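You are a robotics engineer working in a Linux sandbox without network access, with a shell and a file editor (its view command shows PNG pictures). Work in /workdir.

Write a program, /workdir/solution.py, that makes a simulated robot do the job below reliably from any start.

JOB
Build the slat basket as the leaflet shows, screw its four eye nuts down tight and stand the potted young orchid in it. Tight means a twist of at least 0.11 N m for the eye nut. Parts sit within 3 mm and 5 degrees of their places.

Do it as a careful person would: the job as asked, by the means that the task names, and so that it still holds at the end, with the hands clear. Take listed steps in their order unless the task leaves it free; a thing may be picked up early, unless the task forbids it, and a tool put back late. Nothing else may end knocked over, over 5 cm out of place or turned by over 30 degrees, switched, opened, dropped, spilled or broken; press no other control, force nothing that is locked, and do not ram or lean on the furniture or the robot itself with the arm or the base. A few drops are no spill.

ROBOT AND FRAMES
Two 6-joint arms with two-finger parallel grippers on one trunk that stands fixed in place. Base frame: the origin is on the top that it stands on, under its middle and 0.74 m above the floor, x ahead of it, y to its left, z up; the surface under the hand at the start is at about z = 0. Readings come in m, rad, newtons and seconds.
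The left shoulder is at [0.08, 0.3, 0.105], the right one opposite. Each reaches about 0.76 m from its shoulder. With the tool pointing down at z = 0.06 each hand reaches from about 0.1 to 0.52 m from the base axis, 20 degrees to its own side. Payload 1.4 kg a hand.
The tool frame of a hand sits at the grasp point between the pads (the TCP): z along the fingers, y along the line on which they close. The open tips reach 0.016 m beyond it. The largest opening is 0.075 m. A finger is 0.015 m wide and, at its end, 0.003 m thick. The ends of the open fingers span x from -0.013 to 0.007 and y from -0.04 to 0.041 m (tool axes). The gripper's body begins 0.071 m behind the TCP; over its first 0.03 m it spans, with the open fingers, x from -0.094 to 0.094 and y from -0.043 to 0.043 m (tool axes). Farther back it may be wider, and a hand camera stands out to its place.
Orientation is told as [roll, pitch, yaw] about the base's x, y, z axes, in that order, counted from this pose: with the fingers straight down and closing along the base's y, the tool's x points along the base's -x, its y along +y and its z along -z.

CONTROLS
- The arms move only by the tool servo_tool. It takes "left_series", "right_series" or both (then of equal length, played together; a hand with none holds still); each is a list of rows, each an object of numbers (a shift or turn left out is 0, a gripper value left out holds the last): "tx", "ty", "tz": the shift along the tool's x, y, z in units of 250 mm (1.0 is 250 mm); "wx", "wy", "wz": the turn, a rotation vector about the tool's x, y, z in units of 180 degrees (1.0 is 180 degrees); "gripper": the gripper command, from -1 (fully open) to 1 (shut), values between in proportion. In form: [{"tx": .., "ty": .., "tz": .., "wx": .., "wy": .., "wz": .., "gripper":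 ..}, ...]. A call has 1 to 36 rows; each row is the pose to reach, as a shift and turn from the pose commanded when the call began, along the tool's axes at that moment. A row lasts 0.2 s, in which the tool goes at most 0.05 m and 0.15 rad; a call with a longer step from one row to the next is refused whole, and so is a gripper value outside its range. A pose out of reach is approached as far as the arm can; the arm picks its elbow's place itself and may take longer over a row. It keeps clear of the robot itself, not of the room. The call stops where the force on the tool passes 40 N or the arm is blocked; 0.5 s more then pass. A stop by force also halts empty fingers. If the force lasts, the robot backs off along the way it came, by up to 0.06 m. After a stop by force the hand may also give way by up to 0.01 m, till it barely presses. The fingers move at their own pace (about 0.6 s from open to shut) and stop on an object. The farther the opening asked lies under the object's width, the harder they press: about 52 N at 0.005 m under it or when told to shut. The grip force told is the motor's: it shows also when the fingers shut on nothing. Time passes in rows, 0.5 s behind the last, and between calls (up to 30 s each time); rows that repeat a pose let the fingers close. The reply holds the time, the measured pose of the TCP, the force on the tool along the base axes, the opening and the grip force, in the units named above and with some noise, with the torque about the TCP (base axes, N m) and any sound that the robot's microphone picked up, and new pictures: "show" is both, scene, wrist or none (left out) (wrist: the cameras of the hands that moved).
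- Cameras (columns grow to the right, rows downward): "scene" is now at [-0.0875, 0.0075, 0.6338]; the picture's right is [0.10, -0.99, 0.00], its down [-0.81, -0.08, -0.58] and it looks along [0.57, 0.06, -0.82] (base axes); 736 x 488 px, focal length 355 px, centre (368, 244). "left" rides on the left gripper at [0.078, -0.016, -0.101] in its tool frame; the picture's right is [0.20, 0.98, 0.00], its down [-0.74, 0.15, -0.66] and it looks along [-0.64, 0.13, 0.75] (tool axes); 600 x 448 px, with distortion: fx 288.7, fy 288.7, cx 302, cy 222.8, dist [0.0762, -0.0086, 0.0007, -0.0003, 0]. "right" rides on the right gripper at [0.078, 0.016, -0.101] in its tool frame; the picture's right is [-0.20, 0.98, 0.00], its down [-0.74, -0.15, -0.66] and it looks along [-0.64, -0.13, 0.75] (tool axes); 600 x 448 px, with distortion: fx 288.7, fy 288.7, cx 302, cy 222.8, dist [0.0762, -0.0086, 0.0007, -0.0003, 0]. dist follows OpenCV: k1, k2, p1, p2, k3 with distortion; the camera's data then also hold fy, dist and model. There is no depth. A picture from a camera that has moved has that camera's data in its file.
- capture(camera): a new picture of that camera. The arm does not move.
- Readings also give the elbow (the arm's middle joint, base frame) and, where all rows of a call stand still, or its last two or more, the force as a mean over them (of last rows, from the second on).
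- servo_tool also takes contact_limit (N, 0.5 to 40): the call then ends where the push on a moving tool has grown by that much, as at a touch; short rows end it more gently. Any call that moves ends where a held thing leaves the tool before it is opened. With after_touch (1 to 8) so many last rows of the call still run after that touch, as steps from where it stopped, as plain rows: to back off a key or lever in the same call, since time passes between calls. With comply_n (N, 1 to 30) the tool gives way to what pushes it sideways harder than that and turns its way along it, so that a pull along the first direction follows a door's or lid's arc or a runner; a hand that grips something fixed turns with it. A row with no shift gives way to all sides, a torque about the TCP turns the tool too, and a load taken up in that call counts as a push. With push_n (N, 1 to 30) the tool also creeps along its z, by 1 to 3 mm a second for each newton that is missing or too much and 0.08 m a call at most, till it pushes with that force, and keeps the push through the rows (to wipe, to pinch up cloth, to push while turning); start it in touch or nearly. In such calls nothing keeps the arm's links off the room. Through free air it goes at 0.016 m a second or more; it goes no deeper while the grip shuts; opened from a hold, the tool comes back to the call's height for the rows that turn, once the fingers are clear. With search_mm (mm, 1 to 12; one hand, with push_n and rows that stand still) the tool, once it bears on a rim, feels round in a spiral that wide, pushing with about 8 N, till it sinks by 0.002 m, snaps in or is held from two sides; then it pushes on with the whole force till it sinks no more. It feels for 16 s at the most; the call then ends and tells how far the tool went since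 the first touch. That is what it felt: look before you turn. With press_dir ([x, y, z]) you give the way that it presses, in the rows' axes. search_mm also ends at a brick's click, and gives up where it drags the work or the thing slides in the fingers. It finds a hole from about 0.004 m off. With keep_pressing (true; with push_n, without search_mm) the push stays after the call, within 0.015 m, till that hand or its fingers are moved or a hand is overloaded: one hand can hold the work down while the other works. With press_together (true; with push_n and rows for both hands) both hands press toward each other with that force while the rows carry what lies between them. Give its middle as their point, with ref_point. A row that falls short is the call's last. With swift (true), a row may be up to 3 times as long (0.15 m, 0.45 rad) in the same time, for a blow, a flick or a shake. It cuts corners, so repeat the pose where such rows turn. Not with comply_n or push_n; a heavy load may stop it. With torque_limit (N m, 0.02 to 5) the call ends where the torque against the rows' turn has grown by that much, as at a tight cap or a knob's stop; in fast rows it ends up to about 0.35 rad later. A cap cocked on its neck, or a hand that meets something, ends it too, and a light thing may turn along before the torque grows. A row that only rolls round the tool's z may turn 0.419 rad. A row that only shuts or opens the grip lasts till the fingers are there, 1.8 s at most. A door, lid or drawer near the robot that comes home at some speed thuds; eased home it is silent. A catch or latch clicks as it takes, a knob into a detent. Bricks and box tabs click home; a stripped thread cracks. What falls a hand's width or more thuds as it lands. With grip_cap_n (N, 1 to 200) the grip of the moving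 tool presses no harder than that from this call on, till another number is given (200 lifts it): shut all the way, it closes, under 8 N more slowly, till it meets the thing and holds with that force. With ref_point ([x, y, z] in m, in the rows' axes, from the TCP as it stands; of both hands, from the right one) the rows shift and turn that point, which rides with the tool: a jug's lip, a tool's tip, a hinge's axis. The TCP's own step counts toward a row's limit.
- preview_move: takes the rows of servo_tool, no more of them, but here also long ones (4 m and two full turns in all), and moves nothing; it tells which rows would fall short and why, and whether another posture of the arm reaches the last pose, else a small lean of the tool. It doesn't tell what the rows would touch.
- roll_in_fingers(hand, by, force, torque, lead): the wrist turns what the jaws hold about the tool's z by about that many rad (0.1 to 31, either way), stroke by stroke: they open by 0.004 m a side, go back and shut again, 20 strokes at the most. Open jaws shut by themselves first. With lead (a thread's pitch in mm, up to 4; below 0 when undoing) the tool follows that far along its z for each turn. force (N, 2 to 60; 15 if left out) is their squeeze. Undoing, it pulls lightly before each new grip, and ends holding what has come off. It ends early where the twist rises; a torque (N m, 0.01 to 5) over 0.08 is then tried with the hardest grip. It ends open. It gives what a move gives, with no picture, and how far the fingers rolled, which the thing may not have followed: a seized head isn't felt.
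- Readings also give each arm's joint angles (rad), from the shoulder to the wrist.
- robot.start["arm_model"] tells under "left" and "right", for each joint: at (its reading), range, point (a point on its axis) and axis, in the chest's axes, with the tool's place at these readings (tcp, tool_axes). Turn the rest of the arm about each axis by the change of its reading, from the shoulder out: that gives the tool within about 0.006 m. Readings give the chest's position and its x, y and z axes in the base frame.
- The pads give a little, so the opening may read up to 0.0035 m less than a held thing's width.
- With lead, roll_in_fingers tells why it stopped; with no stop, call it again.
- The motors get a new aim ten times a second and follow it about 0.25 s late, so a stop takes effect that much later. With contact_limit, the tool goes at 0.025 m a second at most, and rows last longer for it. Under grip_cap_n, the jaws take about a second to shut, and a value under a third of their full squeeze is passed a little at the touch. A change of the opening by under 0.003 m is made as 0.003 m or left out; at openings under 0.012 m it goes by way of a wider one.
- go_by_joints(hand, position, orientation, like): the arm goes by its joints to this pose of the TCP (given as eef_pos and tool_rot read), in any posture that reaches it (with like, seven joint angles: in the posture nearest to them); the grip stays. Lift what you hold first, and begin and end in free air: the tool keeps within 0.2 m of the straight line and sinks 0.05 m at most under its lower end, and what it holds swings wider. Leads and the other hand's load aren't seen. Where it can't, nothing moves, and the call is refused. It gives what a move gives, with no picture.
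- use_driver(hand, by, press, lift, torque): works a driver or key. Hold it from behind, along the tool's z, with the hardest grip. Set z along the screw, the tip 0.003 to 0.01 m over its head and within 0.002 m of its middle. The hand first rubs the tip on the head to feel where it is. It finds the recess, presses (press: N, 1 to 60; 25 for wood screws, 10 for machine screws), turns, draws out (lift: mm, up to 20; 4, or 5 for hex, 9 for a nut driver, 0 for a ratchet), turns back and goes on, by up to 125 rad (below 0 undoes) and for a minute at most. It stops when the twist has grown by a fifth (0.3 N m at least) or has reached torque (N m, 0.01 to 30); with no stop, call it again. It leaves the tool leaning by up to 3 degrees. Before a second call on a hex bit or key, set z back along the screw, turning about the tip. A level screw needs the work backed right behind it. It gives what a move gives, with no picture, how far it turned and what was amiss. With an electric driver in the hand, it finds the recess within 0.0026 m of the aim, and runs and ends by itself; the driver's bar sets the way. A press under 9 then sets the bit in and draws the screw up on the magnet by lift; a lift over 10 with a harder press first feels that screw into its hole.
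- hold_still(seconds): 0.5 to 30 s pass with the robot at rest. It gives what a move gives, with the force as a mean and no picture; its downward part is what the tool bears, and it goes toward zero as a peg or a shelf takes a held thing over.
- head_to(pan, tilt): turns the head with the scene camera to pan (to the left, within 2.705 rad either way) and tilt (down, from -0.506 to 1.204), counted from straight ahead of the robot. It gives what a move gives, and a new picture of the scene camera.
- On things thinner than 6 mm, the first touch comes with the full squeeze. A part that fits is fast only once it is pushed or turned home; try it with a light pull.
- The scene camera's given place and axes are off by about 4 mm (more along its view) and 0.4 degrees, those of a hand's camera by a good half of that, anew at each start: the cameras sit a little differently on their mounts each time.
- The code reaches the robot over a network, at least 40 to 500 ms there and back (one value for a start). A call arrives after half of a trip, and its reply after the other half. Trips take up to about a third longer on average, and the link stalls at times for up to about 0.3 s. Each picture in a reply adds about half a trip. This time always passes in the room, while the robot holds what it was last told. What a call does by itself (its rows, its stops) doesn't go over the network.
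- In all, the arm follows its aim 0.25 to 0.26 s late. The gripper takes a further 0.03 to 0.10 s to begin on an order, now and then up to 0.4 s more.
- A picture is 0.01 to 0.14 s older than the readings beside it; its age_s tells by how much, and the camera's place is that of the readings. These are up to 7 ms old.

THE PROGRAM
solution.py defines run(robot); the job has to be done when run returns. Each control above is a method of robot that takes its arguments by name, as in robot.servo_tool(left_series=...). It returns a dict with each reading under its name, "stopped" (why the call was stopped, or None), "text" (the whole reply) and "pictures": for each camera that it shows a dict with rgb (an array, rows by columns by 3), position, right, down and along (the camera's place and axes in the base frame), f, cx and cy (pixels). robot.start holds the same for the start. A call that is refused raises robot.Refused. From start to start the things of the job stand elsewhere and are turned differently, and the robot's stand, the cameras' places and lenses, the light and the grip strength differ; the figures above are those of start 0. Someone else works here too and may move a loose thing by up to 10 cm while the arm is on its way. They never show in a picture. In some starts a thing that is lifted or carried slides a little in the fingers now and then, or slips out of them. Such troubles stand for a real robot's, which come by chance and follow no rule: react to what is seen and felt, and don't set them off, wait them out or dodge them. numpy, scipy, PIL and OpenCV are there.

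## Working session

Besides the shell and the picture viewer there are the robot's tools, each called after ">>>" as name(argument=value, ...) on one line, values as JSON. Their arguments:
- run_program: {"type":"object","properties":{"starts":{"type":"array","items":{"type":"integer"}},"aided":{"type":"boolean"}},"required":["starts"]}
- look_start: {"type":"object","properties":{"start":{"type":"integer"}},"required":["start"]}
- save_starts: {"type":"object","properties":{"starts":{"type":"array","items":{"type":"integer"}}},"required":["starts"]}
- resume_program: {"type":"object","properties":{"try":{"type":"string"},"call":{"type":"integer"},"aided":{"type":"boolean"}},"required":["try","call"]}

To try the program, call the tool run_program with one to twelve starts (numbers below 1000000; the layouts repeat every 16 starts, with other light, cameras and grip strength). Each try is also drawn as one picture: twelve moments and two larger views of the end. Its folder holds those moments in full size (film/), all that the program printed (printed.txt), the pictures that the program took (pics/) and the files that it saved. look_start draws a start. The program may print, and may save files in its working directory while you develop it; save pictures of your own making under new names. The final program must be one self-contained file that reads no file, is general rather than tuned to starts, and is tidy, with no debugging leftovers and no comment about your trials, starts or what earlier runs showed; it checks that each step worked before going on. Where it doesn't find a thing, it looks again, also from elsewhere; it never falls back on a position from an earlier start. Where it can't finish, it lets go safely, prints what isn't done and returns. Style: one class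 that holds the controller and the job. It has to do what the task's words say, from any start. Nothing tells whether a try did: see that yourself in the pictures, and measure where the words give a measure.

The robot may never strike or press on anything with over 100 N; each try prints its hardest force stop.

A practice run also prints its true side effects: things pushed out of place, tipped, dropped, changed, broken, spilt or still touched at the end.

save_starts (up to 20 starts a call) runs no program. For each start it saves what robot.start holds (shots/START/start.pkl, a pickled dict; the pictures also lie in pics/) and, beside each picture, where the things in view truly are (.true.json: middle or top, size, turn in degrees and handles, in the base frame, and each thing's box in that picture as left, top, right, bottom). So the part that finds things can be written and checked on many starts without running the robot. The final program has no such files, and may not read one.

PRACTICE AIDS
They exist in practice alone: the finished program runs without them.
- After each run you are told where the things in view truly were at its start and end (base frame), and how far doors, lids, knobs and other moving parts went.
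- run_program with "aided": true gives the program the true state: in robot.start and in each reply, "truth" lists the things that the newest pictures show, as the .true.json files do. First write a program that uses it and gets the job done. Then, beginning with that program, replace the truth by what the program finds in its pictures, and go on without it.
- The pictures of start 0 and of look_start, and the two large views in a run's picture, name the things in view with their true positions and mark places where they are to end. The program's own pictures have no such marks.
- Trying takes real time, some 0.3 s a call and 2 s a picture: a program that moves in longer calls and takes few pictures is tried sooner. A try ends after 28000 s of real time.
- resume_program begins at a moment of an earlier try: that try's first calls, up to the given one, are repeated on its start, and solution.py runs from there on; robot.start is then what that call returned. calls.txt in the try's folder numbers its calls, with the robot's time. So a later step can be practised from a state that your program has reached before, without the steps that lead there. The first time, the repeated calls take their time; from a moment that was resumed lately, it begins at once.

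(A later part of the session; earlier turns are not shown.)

```bash
cd /workdir; wc -l src/*; cat src/_head.py src/a_geometry.py src/a_kit.py
```

```text
   61 src/_head.py
  237 src/a_geometry.py
  152 src/a_kit.py
  324 src/b_vision.py
  196 src/m_arm.py
  187 src/n_world.py
  190 src/o_plan.py
  381 src/p_job.py
 1728 total
"""Build the slat basket, screw its eye nuts down and stand the orchid in it."""
import itertools
from types import SimpleNamespace

import cv2
import numpy as np
from numpy.linalg import inv, norm
from scipy.optimize import least_squares
from scipy.spatial.transform import Rotation

# The kit, in metres.
LENGTH, WIDTH, LAYER = 0.134, 0.016, 0.015
SPAN, ROD_TOP, FLOOR_TOP, STACK_TOP = 0.104, 0.097, 0.03, 0.09
RODS = np.array([(-1, -1), (-1, 1), (1, 1), (1, -1)]) * SPAN / 2
COLLAR, COLLAR_HEIGHT = 0.0173, 0.0083
EYE_HEIGHT, EYE_RADIUS, EYE_WIRE = 0.0226, 0.01055, 0.00245
POT_FOOT, POT_MOUTH, POT_RIM, POT_HEIGHT, ORCHID_HEIGHT = 0.0219, 0.0246, 0.0269, 0.072, 0.12
NOTHING, PALE, DARK, BRASS, GREEN, ANY = range(6)

EYE = np.eye(3)
UP = EYE[2]
DOWN = np.diag([-1.0, 1.0, -1.0])  # the tool pointing down and closing along y
BALL = np.array(list(itertools.product((-0.7, 0.7), repeat=3)) + [*EYE, *-EYE])
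SKIN = 0.0002  # shapes hide what lies this far inside their surface
EDGE_NOISE = 0.6  # pixels
SURE, LIKELY = 1.6, 1.3  # the least merit, out of 2, of a part that is found anew, and of what is expected

# Maps of the table top, seen from above.
CELL = 0.004
GRID = np.stack(np.meshgrid(np.arange(-0.3, 0.9, CELL), np.arange(-0.9, 0.9, CELL), [0.0], indexing='ij'), -1)[:, :, 0]
MARGINS = {0.003: 60, 0.01: 7, 0.024: 1}  # the cost of coming this close to something

# The hands, in the tool's frame: what they hide from their camera, and what they may bump with.
HANDS = ('left', 'right')
WIDEST, TIP = 0.075, 0.0165
FINGER = np.array([(0.006, 0, TIP), (0.006, 0.003, TIP), (-0.003, 0, TIP), (-0.003, 0.003, TIP),
                   (0.007, 0.006, -0.012), (-0.03, 0, -0.014), (0.007, 0.025, -0.05), (0.007, 0.025, -0.075),
                   (0.007, 0, -0.075), (-0.07, 0, -0.055), (-0.07, 0.025, -0.06), (-0.07, 0, -0.075)])
RAIL = np.array(list(itertools.product((-0.08, 0.007), (-0.05, 0.05), (-0.062, -0.1))))
FINGER_EDGES = np.vstack([np.linspace((-0.008, 0.002, TIP), (-0.096, 0.012, -0.0527), 7),
                          np.linspace((0.008, 0.002, TIP), (0.008, 0.02, -0.0527), 4)])
PALM = np.array([*itertools.product((-0.096, -0.045, 0.01), (-0.05, 0, 0.05), (-0.066,)),
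                 *itertools.product((0.07, 0.1015), (-0.03, 0, 0.03), (-0.1085,)),
                 (0.04, 0, -0.1), (0.115, 0, -0.135), (-0.096, 0, -0.11), (-0.096, 0, -0.18), (0.01, 0, -0.18)])
PARKED = np.array([0, -0.5, 1.25, 0.9, 0, 0])

# How far an arm may be from its readings: joint zeros, sag, camera mount (standard deviations),
# and the play of its joints from one pose to the next.
ERROR_SIZES = np.r_[[0.02] * 3, [0.04] * 3, [0.03] * 4, [0.004] * 3, [0.0016] * 3]
PLAY = np.array([0.0025, 0.001, 0.001, 0.002, 0.002, 0.002])

BLOCKED = 45  # a cost from which on something is hit
DETOUR = 6  # the cost of setting a part down on the way to grip it anew
PATIENCE = 14  # so many steps in a row may bring the job no further
STIFFNESS = 4000  # N for each m that the aim lies beyond what the tool touches, at most
PUSH = 26  # N with which a hand bears on a nut
SEATED, TIGHT = 0.13, 0.2  # twists in N m as read: from which a nut is down, and up to which it is turned on


class Setback(Exception):
    """A step went wrong; the program looks round anew and tries again."""
# ---------------------------------------------------------------- poses

def turn(vector):
    """Rotation matrix (or a stack of them) of a rotation vector."""
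    return Rotation.from_rotvec(vector).as_matrix()


def rotvec(matrix):
    return Rotation.from_matrix(matrix).as_rotvec()


def about(axis, angle):
    """Rotation about the x, y or z axis (0, 1, 2); the angle may be an array."""
    angle = np.asarray(angle, float)
    i, j = (axis + 1) % 3, (axis + 2) % 3
    matrix = np.zeros(angle.shape + (3, 3))
    matrix[..., axis, axis] = 1
    matrix[..., i, i] = matrix[..., j, j] = np.cos(angle)
    matrix[..., j, i] = np.sin(angle)
    matrix[..., i, j] = -np.sin(angle)
    return matrix


def frame(rotation=EYE, origin=(0, 0, 0)):
    """4 x 4 pose (or a stack of them)."""
    rotation, origin = np.asarray(rotation, float), np.asarray(origin, float)
    pose = np.zeros(np.broadcast_shapes(rotation.shape[:-2], origin.shape[:-1]) + (4, 4))
    pose[..., :3, :3], pose[..., :3, 3], pose[..., 3, 3] = rotation, origin, 1
    return pose


def flat(x, y, yaw=0.0, z=0.0):
    """Level pose; the arguments may be arrays."""
    return frame(about(2, yaw), np.stack(np.broadcast_arrays(x, y, z), axis=-1))


def grounded(pose):
    """The level pose on the table under this one."""
    return flat(*pose[:2, 3], yaw_of(pose))


def yaw_of(pose):
    return np.arctan2(pose[1, 0], pose[0, 0])


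def wrap(angle, period=2 * np.pi):
    return (angle + period / 2) % period - period / 2


def unit(vectors):
    return vectors / np.maximum(norm(vectors, axis=-1, keepdims=True), 1e-12)


def place(pose, points):
    """Points given in a frame, in the frame's parent."""
    return np.asarray(points) @ np.swapaxes(pose[..., :3, :3], -1, -2) + (
        pose[..., None, :3, 3] if pose.ndim > 2 else pose[:3, 3])


def nudge(pose, step):
    """The pose turned about its own origin by step[:3] and shifted by step[3:] (base axes)."""
    step = np.asarray(step, float)
    return frame(turn(step[..., :3]) @ pose[:3, :3], pose[:3, 3] + step[..., 3:])


def offset(pose, target):
    """The step that nudges the pose onto the target."""
    return np.r_[rotvec(target[:3, :3] @ pose[:3, :3].T), target[:3, 3] - pose[:3, 3]]


def raised(pose, height):
    return flat(0, 0, 0, height) @ pose


def apart(first, second):
    """Distance along the table between two poses."""
    return norm(first[..., :2, 3] - second[..., :2, 3], axis=-1)


def spread(tilt, yaw, side, height):
    """Covariance of a step, from its standard deviations."""
    return np.diag(np.square([tilt, tilt, yaw, side, side, height]))


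# ---------------------------------------------------------------- arms

def arm_geometry(start, hand):
    """Link vectors and joint ranges of an arm, with the same signs for both arms."""
    model = start['arm_model'][hand]
    used = [0, 1, 3, 4, 5, 6]
    axes = np.array(model['axis'])[used]
    sign = np.sign([axes[0, 2], 1, 1, 1, axes[4, 0], axes[5, 2]])
    zero = np.array([0, 0, 0, 0, np.pi / 2, 0])
    at = (np.array(model['at'])[used] - zero) * sign
    limits = np.sort((np.array(model['range'])[used] - zero[:, None]) * sign[:, None], axis=1)
    chest = np.array(start['chest position'])
    points = np.array(model['point'])[used] + chest
    wrist = points[5] + axes[5] * np.dot(points[4] - points[5], axes[5])
    base = points[0] * [1, 1, 0]
    chain = (np.array([points[1], points[2], points[3], wrist]) - base) @ about(2, at[0])
    pitch = np.cumsum(at[1:4])
    links = [chain[0]] + [(chain[i + 1] - chain[i]) @ about(1, pitch[i]) for i in range(3)]
    tool = np.array(model['tool_axes']) @ (np.array(model['tcp']) + chest - wrist)
    return SimpleNamespace(base=base, links=np.array(links) * [1, 0, 1], tool=tool, ranges=limits, limits=limits)


def forward(arm, angles):
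    """Tool pose and the places of shoulder, elbow, forearm's end and wrist."""
    angles = np.asarray(angles, float)
    swing = about(2, angles[..., 0])
    pitch = np.cumsum(angles[..., 1:4], axis=-1)
    points = [arm.base + swing @ arm.links[0]]
    for i in range(3):
        points.append(points[-1] + swing @ about(1, pitch[..., i]) @ arm.links[i + 1])
    rotation = (swing @ about(1, pitch[..., 2] - np.pi) @ about(0, angles[..., 4])
                @ about(2, angles[..., 5]) @ DOWN)
    return frame(rotation, points[-1] + rotation @ arm.tool), np.stack(points, axis=-2)


def inverse(arm, pose):
    """Joint angles (elbow up) and their least distance from a limit; below 0 out of reach."""
    rotation = pose[..., :3, :3]
    wrist = pose[..., :3, 3] - rotation @ arm.tool - arm.base
    swing = np.arctan2(wrist[..., 1], wrist[..., 0])
    rest = about(2, -swing) @ rotation @ DOWN
    lean = -np.arcsin(np.clip(rest[..., 1, 2], -1, 1))
    roll = np.arctan2(rest[..., 1, 0], rest[..., 1, 1])
    pitch = np.arctan2(rest[..., 0, 2], rest[..., 2, 2]) + np.pi
    shoulder, upper, fore, last = arm.links[:, 0] + 1j * arm.links[:, 2]
    span = np.hypot(wrist[..., 0], wrist[..., 1]) + 1j * wrist[..., 2] - shoulder - last * np.exp(-1j * pitch)
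    cosine = (abs(span) ** 2 - abs(upper) ** 2 - abs(fore) ** 2) / (2 * abs(upper) * abs(fore))
    bend = np.arccos(np.clip(cosine, -1, 1))
    elbow = wrap(bend + np.angle(fore / upper) - np.pi / 2) + np.pi / 2
    lift = -np.angle(span / (upper + fore * np.exp(-1j * elbow)))
    angles = np.stack([swing, lift, elbow, wrap(pitch - lift - elbow), lean, roll], axis=-1)
    margin = np.minimum(angles - arm.limits[:, 0], arm.limits[:, 1] - angles).min(axis=-1)
    return angles, np.where(abs(cosine) < 0.95, margin, -1.0)


def true_angles(arm, angles, errors):
    """Where the joints are when the motors read these angles: zero errors and sag under weight."""
    tool, points = forward(arm, angles)
    hand = tool[..., :3, 3] - tool[..., :3, :3] @ arm.tool * 0.7
    outward = about(2, angles[..., 0])[..., :, 0]
    levers = np.einsum('...ij,...j->...i', hand[..., None, :] - points[..., :3, :], outward)
    true = angles + errors[:6]
    true[..., 1:4] += errors[6:9] * (levers - [0.3, 0.25, 0.0])
    true[..., 4] -= errors[9] * np.sin(angles[..., 4])
    return true


def camera_pose(arm, angles, errors):
    mount = nudge(arm.mount, errors[10:16])
    return forward(arm, true_angles(arm, angles, errors))[0] @ mount


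# ---------------------------------------------------------------- shapes

def solid(boxes=(), drums=(), hoops=(), circles=()):
    """A shape of boxes (middle, half size, colour), upright drums (x, y, bottom, top, radius, colour)
    and hoops in the x-z plane (height, radius, wire radius, colour). Level circles (x, y, z, radius,
    facing up or down, with a wall or painted) mark its round edges."""
    shape = SimpleNamespace(boxes=[(np.array(c, float), np.array(h, float), k) for c, h, k in boxes],
                            drums=list(drums), beads=[], pieces=[])
    edges, wires = [np.zeros((0, 12))], [np.zeros((0, 7))]
    for middle, half, _ in shape.boxes:
        steps = [np.linspace(-size, size, 2 + int(size / 0.015)) for size in half]
        shape.pieces.append(middle + list(itertools.product(*steps)))
        for a in range(3):
            b, c = (a + 1) % 3, (a + 2) % 3
            along = np.linspace(-1, 1, max(3, round(half[a] / 0.003))) * (half[a] - 0.003)
            for first, second in itertools.product((EYE[b], -EYE[b]), (EYE[c], -EYE[c])):
                points = middle + (first + second) * half + along[:, None] * EYE[a]
                edges.append(np.c_[points, np.tile(np.r_[EYE[a], first, second], (len(along), 1))])
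    for x, y, z, radius, face, wall in circles:
        ring = about(2, np.linspace(0, 2 * np.pi, 12 + int(radius / 0.0006), endpoint=False))
        edges.append(np.c_[[x, y, z] + radius * ring[:, :, 0], ring[:, :, 1],
                           np.tile(face * UP, (len(ring), 1)), ring[:, :, 0] * wall])
    octagon = about(2, np.arange(8) * np.pi / 4)[:, :, 0]
    for x, y, low, high, radius, colour in drums:
        shape.pieces.append(np.vstack([[x, y, z] + radius * octagon for z in (low, high)]))
        if colour != ANY:
            heights = np.linspace(low + 0.001, high - 0.001, max(4, round((high - low) / 0.003)))
            wires.append([[x, y, z, 0, 0, 1, radius] for z in heights])
    for height, radius, wire, colour in hoops:
        ring = about(1, np.linspace(0, 2 * np.pi, 40, endpoint=False))
        centres = height * UP + radius * ring[:, :, 0]
        wires.append(np.c_[centres, ring[:, :, 2], np.full(len(ring), wire)])
        shape.beads.append((centres, wire, colour))
        shape.pieces.append(np.vstack([(centres + wire * (ring[:, :, 0] + side * EYE[1]))[::5] for side in (-1, 1)]))
    shape.edges, shape.wires = np.vstack(edges), np.vstack(wires)
    return shape


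def cast(shape, eye, points):
    """For the rays from the eye through the points: how far each gets (1 at its point), and the
    colour that it meets."""
    rays = points - eye
    rays = np.where(abs(rays) < 1e-9, 1e-9, rays)
    reach, colours = np.full(len(rays), np.inf), np.full(len(rays), NOTHING)

    def meet(enter, leave, colour):
        nearer = (enter < leave) & (enter > 0) & (enter < reach)
        reach[nearer], colours[nearer] = enter[nearer], colour

    for middle, half, colour in shape.boxes:
        ends = np.array([middle - half + SKIN - eye, middle + half - SKIN - eye])[:, None] / rays
        meet(ends.min(0).max(1), ends.max(0).min(1), colour)
    for x, y, low, high, radius, colour in shape.drums:
        to_axis, square = np.array([x, y]) - eye[:2], (rays[:, :2] ** 2).sum(1)
        nearest = rays[:, :2] @ to_axis / square
        half = np.sqrt(np.maximum(nearest ** 2 - (to_axis @ to_axis - (radius - SKIN) ** 2) / square, 0))
        ends = np.array([[low + SKIN - eye[2]], [high - SKIN - eye[2]]]) / rays[:, 2]
        meet(np.maximum(nearest - half, ends.min(0)), np.minimum(nearest + half, ends.max(0)), colour)
    for centres, radius, colour in shape.beads:
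        square = (rays ** 2).sum(1)[:, None]
        nearest = rays @ (centres - eye).T / square
        half = nearest ** 2 - (((centres - eye) ** 2).sum(1) - (radius - SKIN) ** 2) / square
        meet(np.where(half > 0, nearest - np.sqrt(abs(half)), np.inf).min(1), np.inf, colour)
    return reach, colours


def outline(shape, eye):
    """Points and tangents of the edges and contours that can be seen from the eye."""
    points, tangents, first, second = np.split(shape.edges, 4, axis=1)
    sight = unit(eye - points)
    facing = np.array([(sight * first).sum(1), (sight * second).sum(1)])
    least = np.where(second.any(1), facing.min(0), facing[0] - 0.15)
    keep = (facing.max(0) > 0) & ((least > 0.15) | (least < 0) & second.any(1))
    centres, along, radius = shape.wires[:, :3], shape.wires[:, 3:6], shape.wires[:, 6:]
    across = np.cross(along, eye - centres)
    aside = radius / np.maximum(norm(across, axis=1, keepdims=True), radius)
    side, toward = unit(across) * np.sqrt(1 - aside ** 2), np.cross(unit(across), along) * aside
    points = np.vstack([points[keep], centres + radius * (toward + side), centres + radius * (toward - side)])
    tangents = np.vstack([tangents[keep], along, along])
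    seen = cast(shape, eye, points)[0] > 0.998
    return points[seen], tangents[seen]
# ---------------------------------------------------------------- the kit

def slat_shape(colour):
    holes = [(side * SPAN / 2, 0, face * LAYER / 2, 0.003, face, 0) for side in (-1, 1) for face in (-1, 1)]
    return solid([((0, 0, 0), (LENGTH / 2, WIDTH / 2, LAYER / 2), colour)], circles=holes)


def layer_colour(layer):
    return PALE if layer % 2 else DARK


def layer_kind(layer):
    return 'pale slat' if layer % 2 else 'dark slat'


def seat_pose(layer, side):
    """Where a slat belongs, in the floor's frame; layer 0 lies on the floor's boards."""
    z = FLOOR_TOP + (layer + 0.5) * LAYER
    return flat(0, side * SPAN / 2, 0, z) if layer % 2 else flat(side * SPAN / 2, 0, np.pi / 2, z)


def basket_shape(seats=(), nuts=()):
    """The floor with its rods, with slats in the given seats and nuts on the given rods."""
    half = np.array([LENGTH, WIDTH, LAYER]) / 2
    boxes = [((0, i * SPAN / 4, FLOOR_TOP - LAYER / 2), half, PALE) for i in range(-2, 3)]
    for layer, side in [(-2, -1), (-2, 1), *seats]:
        boxes.append((seat_pose(layer, side)[:3, 3], half if layer % 2 else half[[1, 0, 2]], layer_colour(layer)))
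    drums = [(x, y, FLOOR_TOP, ROD_TOP - 0.002, 0.0024, BRASS) for x, y in RODS]
    eye, top = EYE_RADIUS + EYE_WIRE, STACK_TOP + COLLAR_HEIGHT
    for x, y in RODS[list(nuts)]:
        drums += [(x, y, STACK_TOP, top, COLLAR / 2, BRASS), (x, y, top, STACK_TOP + EYE_HEIGHT + eye, eye, ANY)]
    return solid(boxes, drums)


def ways_in(kind, seats, nuts):
    """The ways in which the next part of a kind can go into a basket that has these seats and rods
    filled: for each the place it fills, and poses (in the floor's frame) that it has to pass."""
    if kind == 'orchid':
        return [(None, flat(0, 0, yaw, [FLOOR_TOP, 0.135])) for yaw in np.arange(0, 2 * np.pi, np.pi / 12)]
    if kind == 'nut':
        return [(rod, flat(*RODS[rod], yaw - np.linspace(0, np.pi + 0.4, 5), [ROD_TOP + 0.008] + 4 * [ROD_TOP]))
                for rod in range(4) if rod not in nuts for yaw in np.arange(0, 2 * np.pi, np.pi / 12)]
    empty = [seat for seat in itertools.product(range(4), (-1, 1)) if seat not in seats and layer_kind(seat[0]) == kind]
    return [(seat, flat(0, 0, 0, [0, ROD_TOP + 0.017 - seat_pose(*seat)[2, 3]]) @ seat_pose(*seat) @ flat(0, 0, flip))
            for seat in empty if seat[0] == empty[0][0] for flip in (0, np.pi)]


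def nut_shape():
    return solid(drums=[(0, 0, 0, COLLAR_HEIGHT, COLLAR / 2, BRASS)], hoops=[(EYE_HEIGHT, EYE_RADIUS, EYE_WIRE, BRASS)],
                 circles=[(0, 0, 0, COLLAR / 2, -1, 1), (0, 0, COLLAR_HEIGHT, COLLAR / 2, 1, 1), (0, 0, 0, 0.0037, -1, 0)])


def pot_shape():
    """A tapered pot, in slices, with a plant of no particular look on top."""
    wall = [(0, 0, z, z + 0.006, POT_FOOT + 0.054 * (z + 0.003), DARK) for z in np.arange(10) * 0.006]
    top = [(0, 0, 0.06, POT_HEIGHT, POT_RIM, DARK), (0, 0, 0.06, POT_HEIGHT + 0.0001, POT_MOUTH, ANY),
           (0, 0, POT_HEIGHT, ORCHID_HEIGHT, 0.018, ANY)]
    pot = solid(drums=wall + top, circles=[(0, 0, 0, POT_FOOT + 0.0002, -1, 1), (0, 0, POT_HEIGHT, POT_MOUTH, 1, 0)])
    pot.pieces = [*pot.pieces[:-1:5], pot.pieces[-1] * [1.9, 1.9, 1.04]]  # with room for its leaves and flowers
    return pot


def grips(at, yaws, tilts, leans=(0,), pad=lambda tilt: (0, 0, TIP), corner=0.0):
    """Tool poses that put a point of the pads at a point of a thing, each with how awkward it is.
    A tilt (degrees) is about the closing line and lowers the camera; a lean is about the tool's x.
    With a corner, they keep the fingers' lowest corner at that point's height."""
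    poses, costs = [], []
    for yaw, tilt, lean in itertools.product(np.radians(yaws), np.radians(tilts), np.radians(leans)):
        rotation = about(2, yaw) @ about(1, -tilt) @ about(0, lean) @ DOWN
        lift = corner * (abs(np.sin(tilt)) + 2.5 * abs(np.sin(lean)))
        poses.append(frame(rotation, at + lift * UP - rotation @ pad(tilt)))
        costs.append(0.3 * abs(tilt) + 3 * abs(lean))
    return np.array(poses), np.array(costs)


def gripped(form, held):
    """How a thing sits in the tool's frame once the fingers have shut on it: midway between them,
    and square to them if it has flat faces."""
    rotation = held[:3, :3]
    if form.square:
        face = rotation[:, abs(rotation[1]).argmax()]
        rotation = turn(np.cross(face * np.sign(face[1]), EYE[1])) @ rotation
    return frame(rotation, place(held, form.middle) * [1, 0, 1] - rotation @ form.middle)


def make_form(kind, shape, rest, grip_sets, **traits):
    """A way in which a part rests on the table. Its foot is the level frame under it; rest and
    grips are given in that frame. Only the first set of grips is fit for the part's next step."""
    poses, costs = (np.concatenate([grip_set[k] for grip_set in grip_sets]) for k in (0, 1))
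    traits = {'becomes': None, 'square': True, 'touch': False, 'middle': (0, 0, 0), 'squeeze': 200, 'berth': 0, **traits}
    form = SimpleNamespace(kind=kind, shape=shape, rest=rest, grips=inv(rest) @ poses, costs=costs,
                           fit=np.arange(len(poses)) < len(grip_sets[0][0]), **traits)
    form.holds = np.array([gripped(form, inv(grip)) for grip in form.grips])
    return form


def slat_forms(kind, colour):
    """A slat with its holes upright, and one on its side, which is let go tipped past its corner."""
    def across(tilts, leans):
        return grips((0, 0, 0.0025), (0, 180), tilts, leans, corner=0.008)

    traits = dict(colour=colour, opening=0.036, width=WIDTH, hovers=(0.035,), period=np.pi,
                  play=(0.002, 0.03, 0.01, 0.003, 0.001, 0.002), patch=(LENGTH / 2, WIDTH / 2), level=0.01)
    awkward = across((-25, 30, 42), (0, -8, 8, -15, 15))
    level = make_form(kind, slat_shape(colour), flat(0, 0, 0, LAYER / 2),
                      [across((0, 10, 20), (0, -8, 8, -15, 15)), awkward], **traits)
    tipped = frame(about(0, np.radians([35, 145])), (0, 0, 0.0115))
    on_side = make_form(kind, level.shape, frame(about(0, np.pi / 2), (0, 0, WIDTH / 2)),
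                        [across((0, 10, 20), (0, -8, 8)), awkward], release=tipped, becomes=level, **traits)
    return [level, on_side]


def nut_forms():
    """A standing nut is gripped by the faces of its eye. A lying one is gripped by the edges of its
    eye with the hand tilted, so that it can be set down nearly upright and left to settle."""
    def by_edges(yaws, tilts, leans=(0,)):
        return grips((0, -0.0042, 0.005), yaws, tilts, leans, lambda tilt: (0.005 * np.clip(tilt / 0.6, -1, 1), 0, 0.0135))

    def by_faces(tilts):
        return grips(EYE_HEIGHT * UP, (0, 180), tilts, pad=lambda tilt: (0, 0, 0.007))

    traits = dict(colour=BRASS, middle=EYE_HEIGHT * UP, patch=(0.009, 0.009))
    standing = make_form('nut', nut_shape(), np.eye(4), [by_faces((0,)), by_faces((-20, 20, 35))], opening=0.03,
                         width=2 * EYE_WIRE, hovers=(0.035,), period=np.pi, level=0.015,
                         play=(0.003, 0.005, 0.006, 0.0015, 0.0012, 0.0015), **traits)
    rest = frame(about(0, np.radians(103)), (0, 0, 0.006)) @ flat(0, 0, 0, -0.0183)
    tilted = [np.concatenate(both) for both in zip(by_edges((90,), (47,)), by_edges((-90,), (-33,)))]
    nearly = np.radians(17)
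    lying = make_form('nut', standing.shape, rest, [tilted, by_edges((90, -90), (-20, 0, 15, 30), (0, -8, 8))],
                      opening=0.045, width=2 * (EYE_RADIUS + EYE_WIRE), hovers=(0.03,), period=2 * np.pi, level=0.007,
                      play=(0.02, 0.02, 0.02, 0.0015, 0.001, 0.0015), square=False, touch=True, becomes=standing,
                      release=frame(about(0, [nearly]), (0, 0, COLLAR / 2 * np.sin(nearly))), **traits)
    return [standing, lying]


def pot_forms():
    def by_rim(tilts):
        return grips((0, 0, 0.066), range(0, 360, 15), tilts, pad=lambda tilt: (-0.003, 0, 0.003))

    return [make_form('orchid', pot_shape(), np.eye(4), [by_rim((18, 28)), by_rim((-15, 0, 40))], colour=DARK,
                      opening=WIDEST, width=2 * POT_RIM, hovers=(0.08, 0.03), period=0, square=False, level=0.03,
                      middle=(0, 0, 0.066), play=(0.015, 0.03, 0.001, 0.003, 0.001, 0.002),
                      patch=(0.016, 0.016), squeeze=30, berth=0.17)]


FORMS = {'orchid': pot_forms(), 'dark slat': slat_forms('dark slat', DARK),
         'pale slat': slat_forms('pale slat', PALE), 'nut': nut_forms()}
COUNTS = {'orchid': 1, 'dark slat': 4, 'pale slat': 4, 'nut': 4}
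BUILT = basket_shape(list(itertools.product(range(4), (-1, 1))), range(4))
FLOOR = make_form('floor', basket_shape(), np.eye(4), [grips((0, 0, 0.019), (0, 180), (0, 10, 20, 30), (0, -6, 6), corner=0.008)],
                  colour=PALE, opening=0.022, width=WIDTH, hovers=(0.09, 0.022), period=np.pi, level=FLOOR_TOP,
                  middle=(0, 0, 0.0225), play=(0.01, 0.03, 0.005, 0.003, 0.001, 0.002), patch=(LENGTH / 2, LENGTH / 2))
```

```bash
cd /workdir; cat src/b_vision.py
```

```text
# ---------------------------------------------------------------- pictures

def picture_pose(picture):
    axes = np.array([picture['right'], picture['down'], picture['along']]).T
    return frame(Rotation.from_matrix(axes).as_matrix(), picture['position'])


def make_view(picture, pose):
    """A picture prepared for matching, with the camera's pose and lens."""
    rgb = np.asarray(picture['rgb'], np.float32)
    return SimpleNamespace(
        pose=pose, focal=np.array([picture['f'], picture.get('fy', picture['f'])]),
        centre=np.array([picture['cx'], picture['cy']]), lens=np.array(picture.get('dist', np.zeros(5)), float),
        rgb=rgb, tones=cv2.GaussianBlur(16 * np.sqrt(rgb), (0, 0), 0.7), colours=colour_maps(rgb),
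        open=np.ones(rgb.shape[:2], np.uint8), hand=None)


def colour_maps(rgb):
    """For each part colour, how well each pixel matches it (0 to 1), judged against the green top."""
    logs = np.log(cv2.GaussianBlur(rgb, (0, 0), 0.8) + 6)
    red, yellow = logs[..., 0] - logs[..., 1], logs[..., 1] - logs[..., 2]
    top = (red < np.percentile(red, 25)) & (logs[..., 1] > 3.3)
    if top.any():
        red, yellow = red - np.median(red[top]), yellow - np.median(yellow[top])

    def above(values, limit, softness):
        return np.clip((values - limit) / softness + 0.5, 0, 1)

    warm = above(red + 0.6 * yellow, 0.27, 0.1)
    brass = above(yellow - 0.5 * red, 0.25, 0.12) * above(red, 0.1, 0.1)
    ruddy = above(red - yellow, 0.21, 0.1)
    maps = {NOTHING: 1 - warm, PALE: warm * (1 - ruddy) * (1 - brass), DARK: warm * ruddy, BRASS: brass,
            GREEN: above(-abs(red + 0.02), -0.1, 0.04) * above(-abs(yellow), -0.2, 0.08),
            ANY: above(red + 0.6 * yellow, 0.3, 0.55)}
    return np.stack([maps[k] for k in range(len(maps))]).astype(np.float32)


def project(view, points):
    """Pixels of points given in the base frame; far outside the picture where they are out of view."""
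    local = (points - view.pose[:3, 3]) @ view.pose[:3, :3]
    depth = np.maximum(local[..., 2], 1e-3)
    x, y = np.clip(local[..., 0] / depth, -2, 2), np.clip(local[..., 1] / depth, -2, 2)
    k1, k2, p1, p2, k3 = view.lens
    r2 = np.minimum(x * x + y * y, 3)
    gain = 1 + r2 * (k1 + r2 * (k2 + r2 * k3))
    bent = np.stack([x * gain + 2 * p1 * x * y + p2 * (r2 + 2 * x * x),
                     y * gain + p1 * (r2 + 2 * y * y) + 2 * p2 * x * y], axis=-1)
    return bent * view.focal + view.centre


def sample(image, pixels):
    if not pixels.size:
        return np.zeros(pixels.shape[:-1] + image.shape[2:], image.dtype)
    pixels = pixels.astype(np.float32)
    grid = pixels if pixels.ndim == 3 else pixels[:, None]
    values = cv2.remap(image, grid, None, cv2.INTER_LINEAR, borderMode=cv2.BORDER_CONSTANT)
    return values if pixels.ndim == 3 else values[:, 0]


def cover(view, points, margin):
    """Mark the picture as hidden behind the convex body with these corners."""
    hull = cv2.convexHull(np.round(project(view, points)).astype(np.int32))
    cv2.fillConvexPoly(view.open, hull, 0)
    cv2.polylines(view.open, [hull], True, 0, 2 * margin + 1)


def hide(view, things):
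    """Mark the picture as hidden behind these things."""
    for thing in things:
        for piece in thing.shape.pieces:
            cover(view, place(thing.pose, piece), 1)


def in_sight(view, points, others=()):
    """Which points lie in the picture and are hidden neither by the robot nor by the other things."""
    pixels = project(view, points)
    height, width = view.open.shape
    seen = (pixels > 4).all(1) & (pixels < [width - 5, height - 5]).all(1) & (points[:, 2] > -0.02)
    seen &= sample(view.open, pixels) > 0
    for shape, pose in others:
        back = inv(pose)
        eye, local = place(back, view.pose[:3, 3]), place(back, points)
        for shift in 0.0015 * np.vstack([view.pose[:3, :2].T, -view.pose[:3, :2].T]) @ pose[:3, :3]:
            seen &= cast(shape, eye, local + shift)[0] > 1
    return seen


def probes(view, shape, pose, others=()):
    """Points (in the shape's frame) just either side of its edges, with the colour due there."""
    eye = place(inv(pose), view.pose[:3, 3])
    points, tangents = outline(shape, eye)
    reach = np.maximum(0.0018, 1.6 * norm(points - eye, axis=1, keepdims=True) / view.focal[0])
    side = unit(np.cross(tangents, points - eye)) * reach
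    points = np.vstack([points + side, points - side])
    points = points[in_sight(view, place(pose, points), others)]
    colours = cast(shape, eye, points)[1]
    for other, where in others:
        behind = cast(other, place(inv(where), view.pose[:3, 3]), place(inv(where) @ pose, points))[1]
        colours = np.where(colours == NOTHING, behind, colours)
    return points[colours != ANY], colours[colours != ANY]


def colour_match(view, points, colours, poses):
    """For each pose, the mean over the due colours of how well the picture shows them."""
    pixels = project(view, place(poses, points))
    seen = sample(view.open, pixels)
    kinds = [k for k in np.unique(colours) if (colours == k).sum() > 3]
    weights = np.sqrt([(colours == k).sum() for k in kinds])
    scores = [np.where(seen[:, colours == k], sample(view.colours[k], pixels[:, colours == k]), 0.4).mean(1)
              for k in kinds]
    return weights @ np.array(scores) / weights.sum() if kinds else np.zeros(len(poses))


def rough_poses(view, shape, guess, covariance, others, rng):
    """A few poses near the guess at which the shape's colours match the picture best."""
    points, colours = probes(view, shape, guess, others)
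    if len(points) < 20:
        return []
    few = rng.permutation(len(points))[:300]
    points, colours = points[few], colours[few]
    root = np.linalg.cholesky(covariance)

    def merit(draws):
        return colour_match(view, points, colours, nudge(guess, draws @ root.T)) - 0.002 * (draws ** 2).sum(1)

    draws = 1.3 * rng.normal(size=(1200, 6))
    draws = draws[np.argsort(-merit(draws))[:60]]
    spots = project(view, place(nudge(guess, draws @ root.T), points[:20]))
    found, left = [], np.ones(len(draws), bool)
    while left.any() and len(found) < 3:
        best = np.argmax(left)
        left &= norm(spots - spots[best], axis=2).mean(1) > 6
        draw = draws[best]
        for size in (0.5, 0.3, 0.2, 0.1):
            near = draw + size * rng.normal(size=(120, 6)) * (np.arange(120) > 0)[:, None]
            draw = near[np.argmax(merit(near))]
        found.append(nudge(guess, root @ draw))
    return found


def find_edges(view, pixels, normals, radius):
    """Along each normal, the distance to the clearest colour step nearby and its strength."""
    steps = np.arange(-radius - 1, radius + 1.01, 0.5)
    line = pixels[:, None] + steps[None, :, None] * normals[:, None]
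    along = (normals[:, ::-1] * [-1, 1])[:, None]
    profile = sum(sample(view.tones, line + k * along) for k in (-1, 0, 1)) / 3
    slope, steps = norm(profile[:, 2:] - profile[:, :-2], axis=2), steps[1:-1]
    peaks = (slope[:, 1:-1] >= slope[:, :-2]) & (slope[:, 1:-1] >= slope[:, 2:])
    merit = peaks * np.sqrt(slope[:, 1:-1]) * np.exp(-0.5 * (steps[1:-1] / radius) ** 2)
    rows, best = np.arange(len(pixels)), merit.argmax(1) + 1
    before, at, after = slope[rows, best - 1], slope[rows, best], slope[rows, best + 1]
    fine = 0.25 * (before - after) / np.minimum(before - 2 * at + after, -1e-6)
    return steps[best] + np.clip(fine, -0.5, 0.5), at * peaks.any(1)


def refine(view, shape, pose, guess, covariance, others=(), radii=(5, 4, 3, 2, 2, 1.5, 1.5)):
    """Pull the shape's edges onto those of the picture, starting from the pose."""
    prior = inv(covariance)
    for radius in radii:
        points, tangents = outline(shape, place(inv(pose), view.pose[:3, 3]))
        points, tangents = place(pose, points), tangents @ pose[:3, :3].T
        seen = in_sight(view, points, others) & ((points[:, 2] > 0.004) | (not shape.boxes))
        if seen.sum() < 15:
            return None
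        points, tangents = points[seen], tangents[seen]
        pixels = project(view, points)
        slopes = np.stack([project(view, points + 1e-5 * axis) - pixels for axis in EYE], axis=2) / 1e-5
        normals = unit(np.einsum('nij,nj->ni', slopes, tangents)[:, ::-1] * [1, -1])
        gaps, strength = find_edges(view, pixels, normals, radius)
        push = np.einsum('ni,nij->nj', normals, slopes)
        rows = np.c_[np.cross(points - pose[:3, 3], push), push]
        trust = np.clip((strength - 1.5) / 6, 0, 1) / EDGE_NOISE ** 2
        step = np.zeros(6)
        for scale in (radius / 2, radius / 3, radius / 4):
            weights = trust / (1 + ((gaps - rows @ step) / scale) ** 2)
            information = rows.T @ (rows * weights[:, None])
            step = np.linalg.solve(information + prior, rows.T @ (weights * gaps) - prior @ offset(guess, pose))
        pose = nudge(pose, step)
    shift = offset(guess, pose)
    on_edge = (abs(gaps - rows @ step) < 0.7) & (strength > 2.5)
    colour = colour_match(view, *probes(view, shape, pose, others), pose[None])[0]
    return SimpleNamespace(pose=pose, information=information, count=len(points), edges=on_edge.mean(),
                           colour=colour, surprise=shift @ prior @ shift)


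def locate(view, shape, guess, covariance, others=()):
    """The best fit of the shape near the guess, or None if the picture doesn't show it there."""
    def worth(fit):
        return merit(fit) - 0.002 * fit.surprise

    def fits_from(starts):
        return list(filter(None, (refine(each, shape, start, guess, covariance, others) for start in starts for each in views)))

    views = [view]
    if shape.beads:  # the glint on a brass ring hardly shows in blue
        views.append(SimpleNamespace(**{**vars(view), 'tones': view.tones * np.float32([0.35, 0.35, 1.7])}))
    fits = fits_from([guess, *rough_poses(view, shape, guess, covariance, others, np.random.default_rng(0))])
    best = max(fits, key=worth, default=None)
    if best and best.edges < 0.9 and len(shape.boxes) == 1:  # little but its holes holds a slat lengthwise
        fits += fits_from(best.pose @ flat(np.array([-9, -6, -3, 3, 6, 9]) / 1000, 0))
    return max((fit for fit in fits if fit.edges > 0.5 and fit.colour > 0.5 and fit.surprise < 60), key=worth, default=None)


# ---------------------------------------------------------------- the table from above

def from_above(view, images, level, hidden):
    """Pictures laid out over the grid at a height, with a stand-in value where the view is blocked."""
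    pixels = project(view, GRID + level * UP)
    seen = sample(view.open, pixels) > 0
    return [np.where(seen, sample(image, pixels), np.float32(hidden)) for image in images]


def cells(points):
    """Rows and columns of the grid under these points."""
    index = np.rint((points[..., :2] - GRID[0, 0, :2]) / CELL).astype(int)
    return np.clip(index[..., 0], 0, GRID.shape[0] - 1), np.clip(index[..., 1], 0, GRID.shape[1] - 1)


def disc(radius):
    return cv2.getStructuringElement(cv2.MORPH_ELLIPSE, (2 * round(radius / CELL) + 1,) * 2)


def distances(free):
    """How far each cell is from the nearest one that isn't free."""
    return CELL * cv2.distanceTransform(free.astype(np.uint8), cv2.DIST_L2, 5)


def stamp(heights, points):
    """Raise a height map to the top of a convex body."""
    mask = np.zeros(heights.shape, np.uint8)
    cv2.fillConvexPoly(mask, cv2.convexHull(np.stack(cells(points)[::-1], axis=1).astype(np.int32)), 1)
    np.maximum(heights, mask * np.float32(points[:, 2].max()), out=heights)


def closeness(points, field):
    """For each set of points, the cost of how far it reaches into the field's margins."""
    under = cells(points)
    return sum(cost * np.clip((heights[under] - points[..., 2] - 0.003).max(-1) / 0.004, 0, 1)
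               for cost, heights in zip(MARGINS.values(), field))


def sightings(view, half, colour, level, within, count):
    """Feet, the likeliest first, at which a patch of this half size shows in the colour with the
    green top round it."""
    inner, outer = from_above(view, view.colours[[colour, GREEN]], level, 0)
    spots = GRID[within & (cv2.blur(inner, (3, 3)) > 0.2)]
    spots = spots[np.random.default_rng(0).permutation(len(spots))[:2500]]
    inner = np.maximum(inner, from_above(view, [0 * view.colours[colour]], level, 0.4)[0])
    lattice = np.array(list(itertools.product(*(np.linspace(-1, 1, 3 + int(size / 0.012)) for size in half), [0])))
    core = lattice * [*half, 0] * 0.8
    rim = lattice[abs(lattice).max(1) == 1] * np.add([*half, 0], 0.016)
    yaws = np.arange(0, np.pi, np.pi / 36) if max(half) > 0.03 else np.zeros(1)
    scores = np.array([sum(weight * image[cells(spots[:, None] + points @ about(2, yaw).T)].mean(1)
                           for weight, image, points in ((1, inner, core), (0.5, outer, rim))) for yaw in yaws])
    best, feet = scores.max(0), []
    while len(feet) < count and best.max(initial=0) > 0.6:
        foot = flat(*spots[best.argmax(), :2], yaws[scores[:, best.argmax()].argmax()])
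        best[(abs(place(inv(foot), spots)[:, :2]) < np.add(half, 0.016)).all(1)] = 0
        feet.append(foot)
    return feet


def silhouette_match(view, shape, pose):
    """How well a small shape's silhouette matches the picture nearby, and its pose where it does so best."""
    eye, step, back = view.pose[:3, 3], 0.0015, inv(pose)
    middle = place(pose, np.vstack(shape.pieces).mean(0))
    across = unit(np.cross(middle - eye, view.pose[:3, 1]))
    axes = np.array([across, unit(np.cross(middle - eye, across))]) * step
    screen = middle + np.stack(np.mgrid[-26:27, -26:27], axis=-1) @ axes
    pixels = project(view, screen)
    image = sample(view.colours[ANY], pixels) * sample(view.open, pixels)
    window = screen[8:-8, 8:-8]
    filled = np.isfinite(cast(shape, place(back, eye), place(back, window.reshape(-1, 3)))[0])
    blur = 1.1 * norm(middle - eye) / view.focal[0] / step
    template = cv2.GaussianBlur(filled.reshape(window.shape[:2]).astype(np.float32), (0, 0), blur)
    scores = cv2.matchTemplate(image, template, cv2.TM_CCOEFF_NORMED)
    ray = middle + np.subtract(np.unravel_index(scores.argmax(), scores.shape), 8) @ axes - eye
    return scores.max(), frame(EYE, eye + ray * (middle - eye)[2] / ray[2] - middle) @ pose


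def holes_show(view, pose):
    """How much darker than the wood the darkest spot near the ends of a slat's upper face is; None if hidden."""
    ends = [place(pose, np.outer(side * np.linspace(0.036, 0.062, 27), EYE[0])) + LAYER / 2 * UP for side in (-1, 1)]
    light = [sample(view.rgb.sum(2), project(view, end)) + 10 for end in ends if in_sight(view, end).mean() > 0.8]
    return max((1 - np.percentile(line[line > 10], 5) / np.median(line) for line in light), default=None)


def merit(fit):
    return fit.edges + fit.colour


def identify(view, forms, foot):
    """The part that the picture shows near this foot, in which of its forms and just where; or None."""
    if forms[0].kind == 'nut':
        found = [(*silhouette_match(view, form.shape, foot @ flat(0, 0, yaw) @ form.rest), form)
                 for form in forms for yaw in np.arange(0, form.period, np.pi / 18)]
        match, pose, form = max(found, key=lambda entry: entry[0] + 0.03 * bool(entry[2].becomes))
        score = 2 * match
    else:
        fit = locate(view, forms[0].shape, foot @ forms[0].rest, spread(0.01, 0.06, 0.006, 0.001))
        if not fit or fit.colour < 0.75:
            return None
        score, form, pose = merit(fit), forms[0], fit.pose
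    return SimpleNamespace(form=form, shape=form.shape, pose=grounded(pose @ inv(form.rest)) @ form.rest, merit=score)


def fixtures(view):
    """Heights of what else stands on the table, and of the walls: whatever isn't seen to be green
    top, as high as it could be for all that the view shows."""
    green = from_above(view, [view.colours[GREEN]], 0, 0)[0] > 0.5
    _, labels, stats, _ = cv2.connectedComponentsWithStats(cv2.erode(green.astype(np.uint8), disc(0.008)))
    large = (labels > 0) & (stats[labels, cv2.CC_STAT_AREA] > 0.01 / CELL ** 2)
    if not large.any():
        raise Setback('the table top is not in view')
    room = np.zeros(green.shape, np.float32)
    stamp(room, np.vstack([GRID[large], GRID[large] - EYE[0]]) + UP)
    room = cv2.dilate(room, disc(0.008)) > 0
    taken = (from_above(view, [view.colours[GREEN]], 0, 1)[0] < 0.5) & room & (GRID[..., 0] > 0.1)
    taken = cv2.morphologyEx(taken.astype(np.uint8), cv2.MORPH_OPEN, disc(0.008)) > 0
    heights, standing = np.zeros(green.shape, np.float32), taken
    for level in np.arange(0.01, 0.3, 0.01):
        heights[standing] = level
        standing = standing & (from_above(view, [view.colours[GREEN]], level, 0)[0] < 0.5)
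    return np.where(room, np.minimum(heights, 0.03 + 2.5 * distances(taken)), np.float32(1))
```

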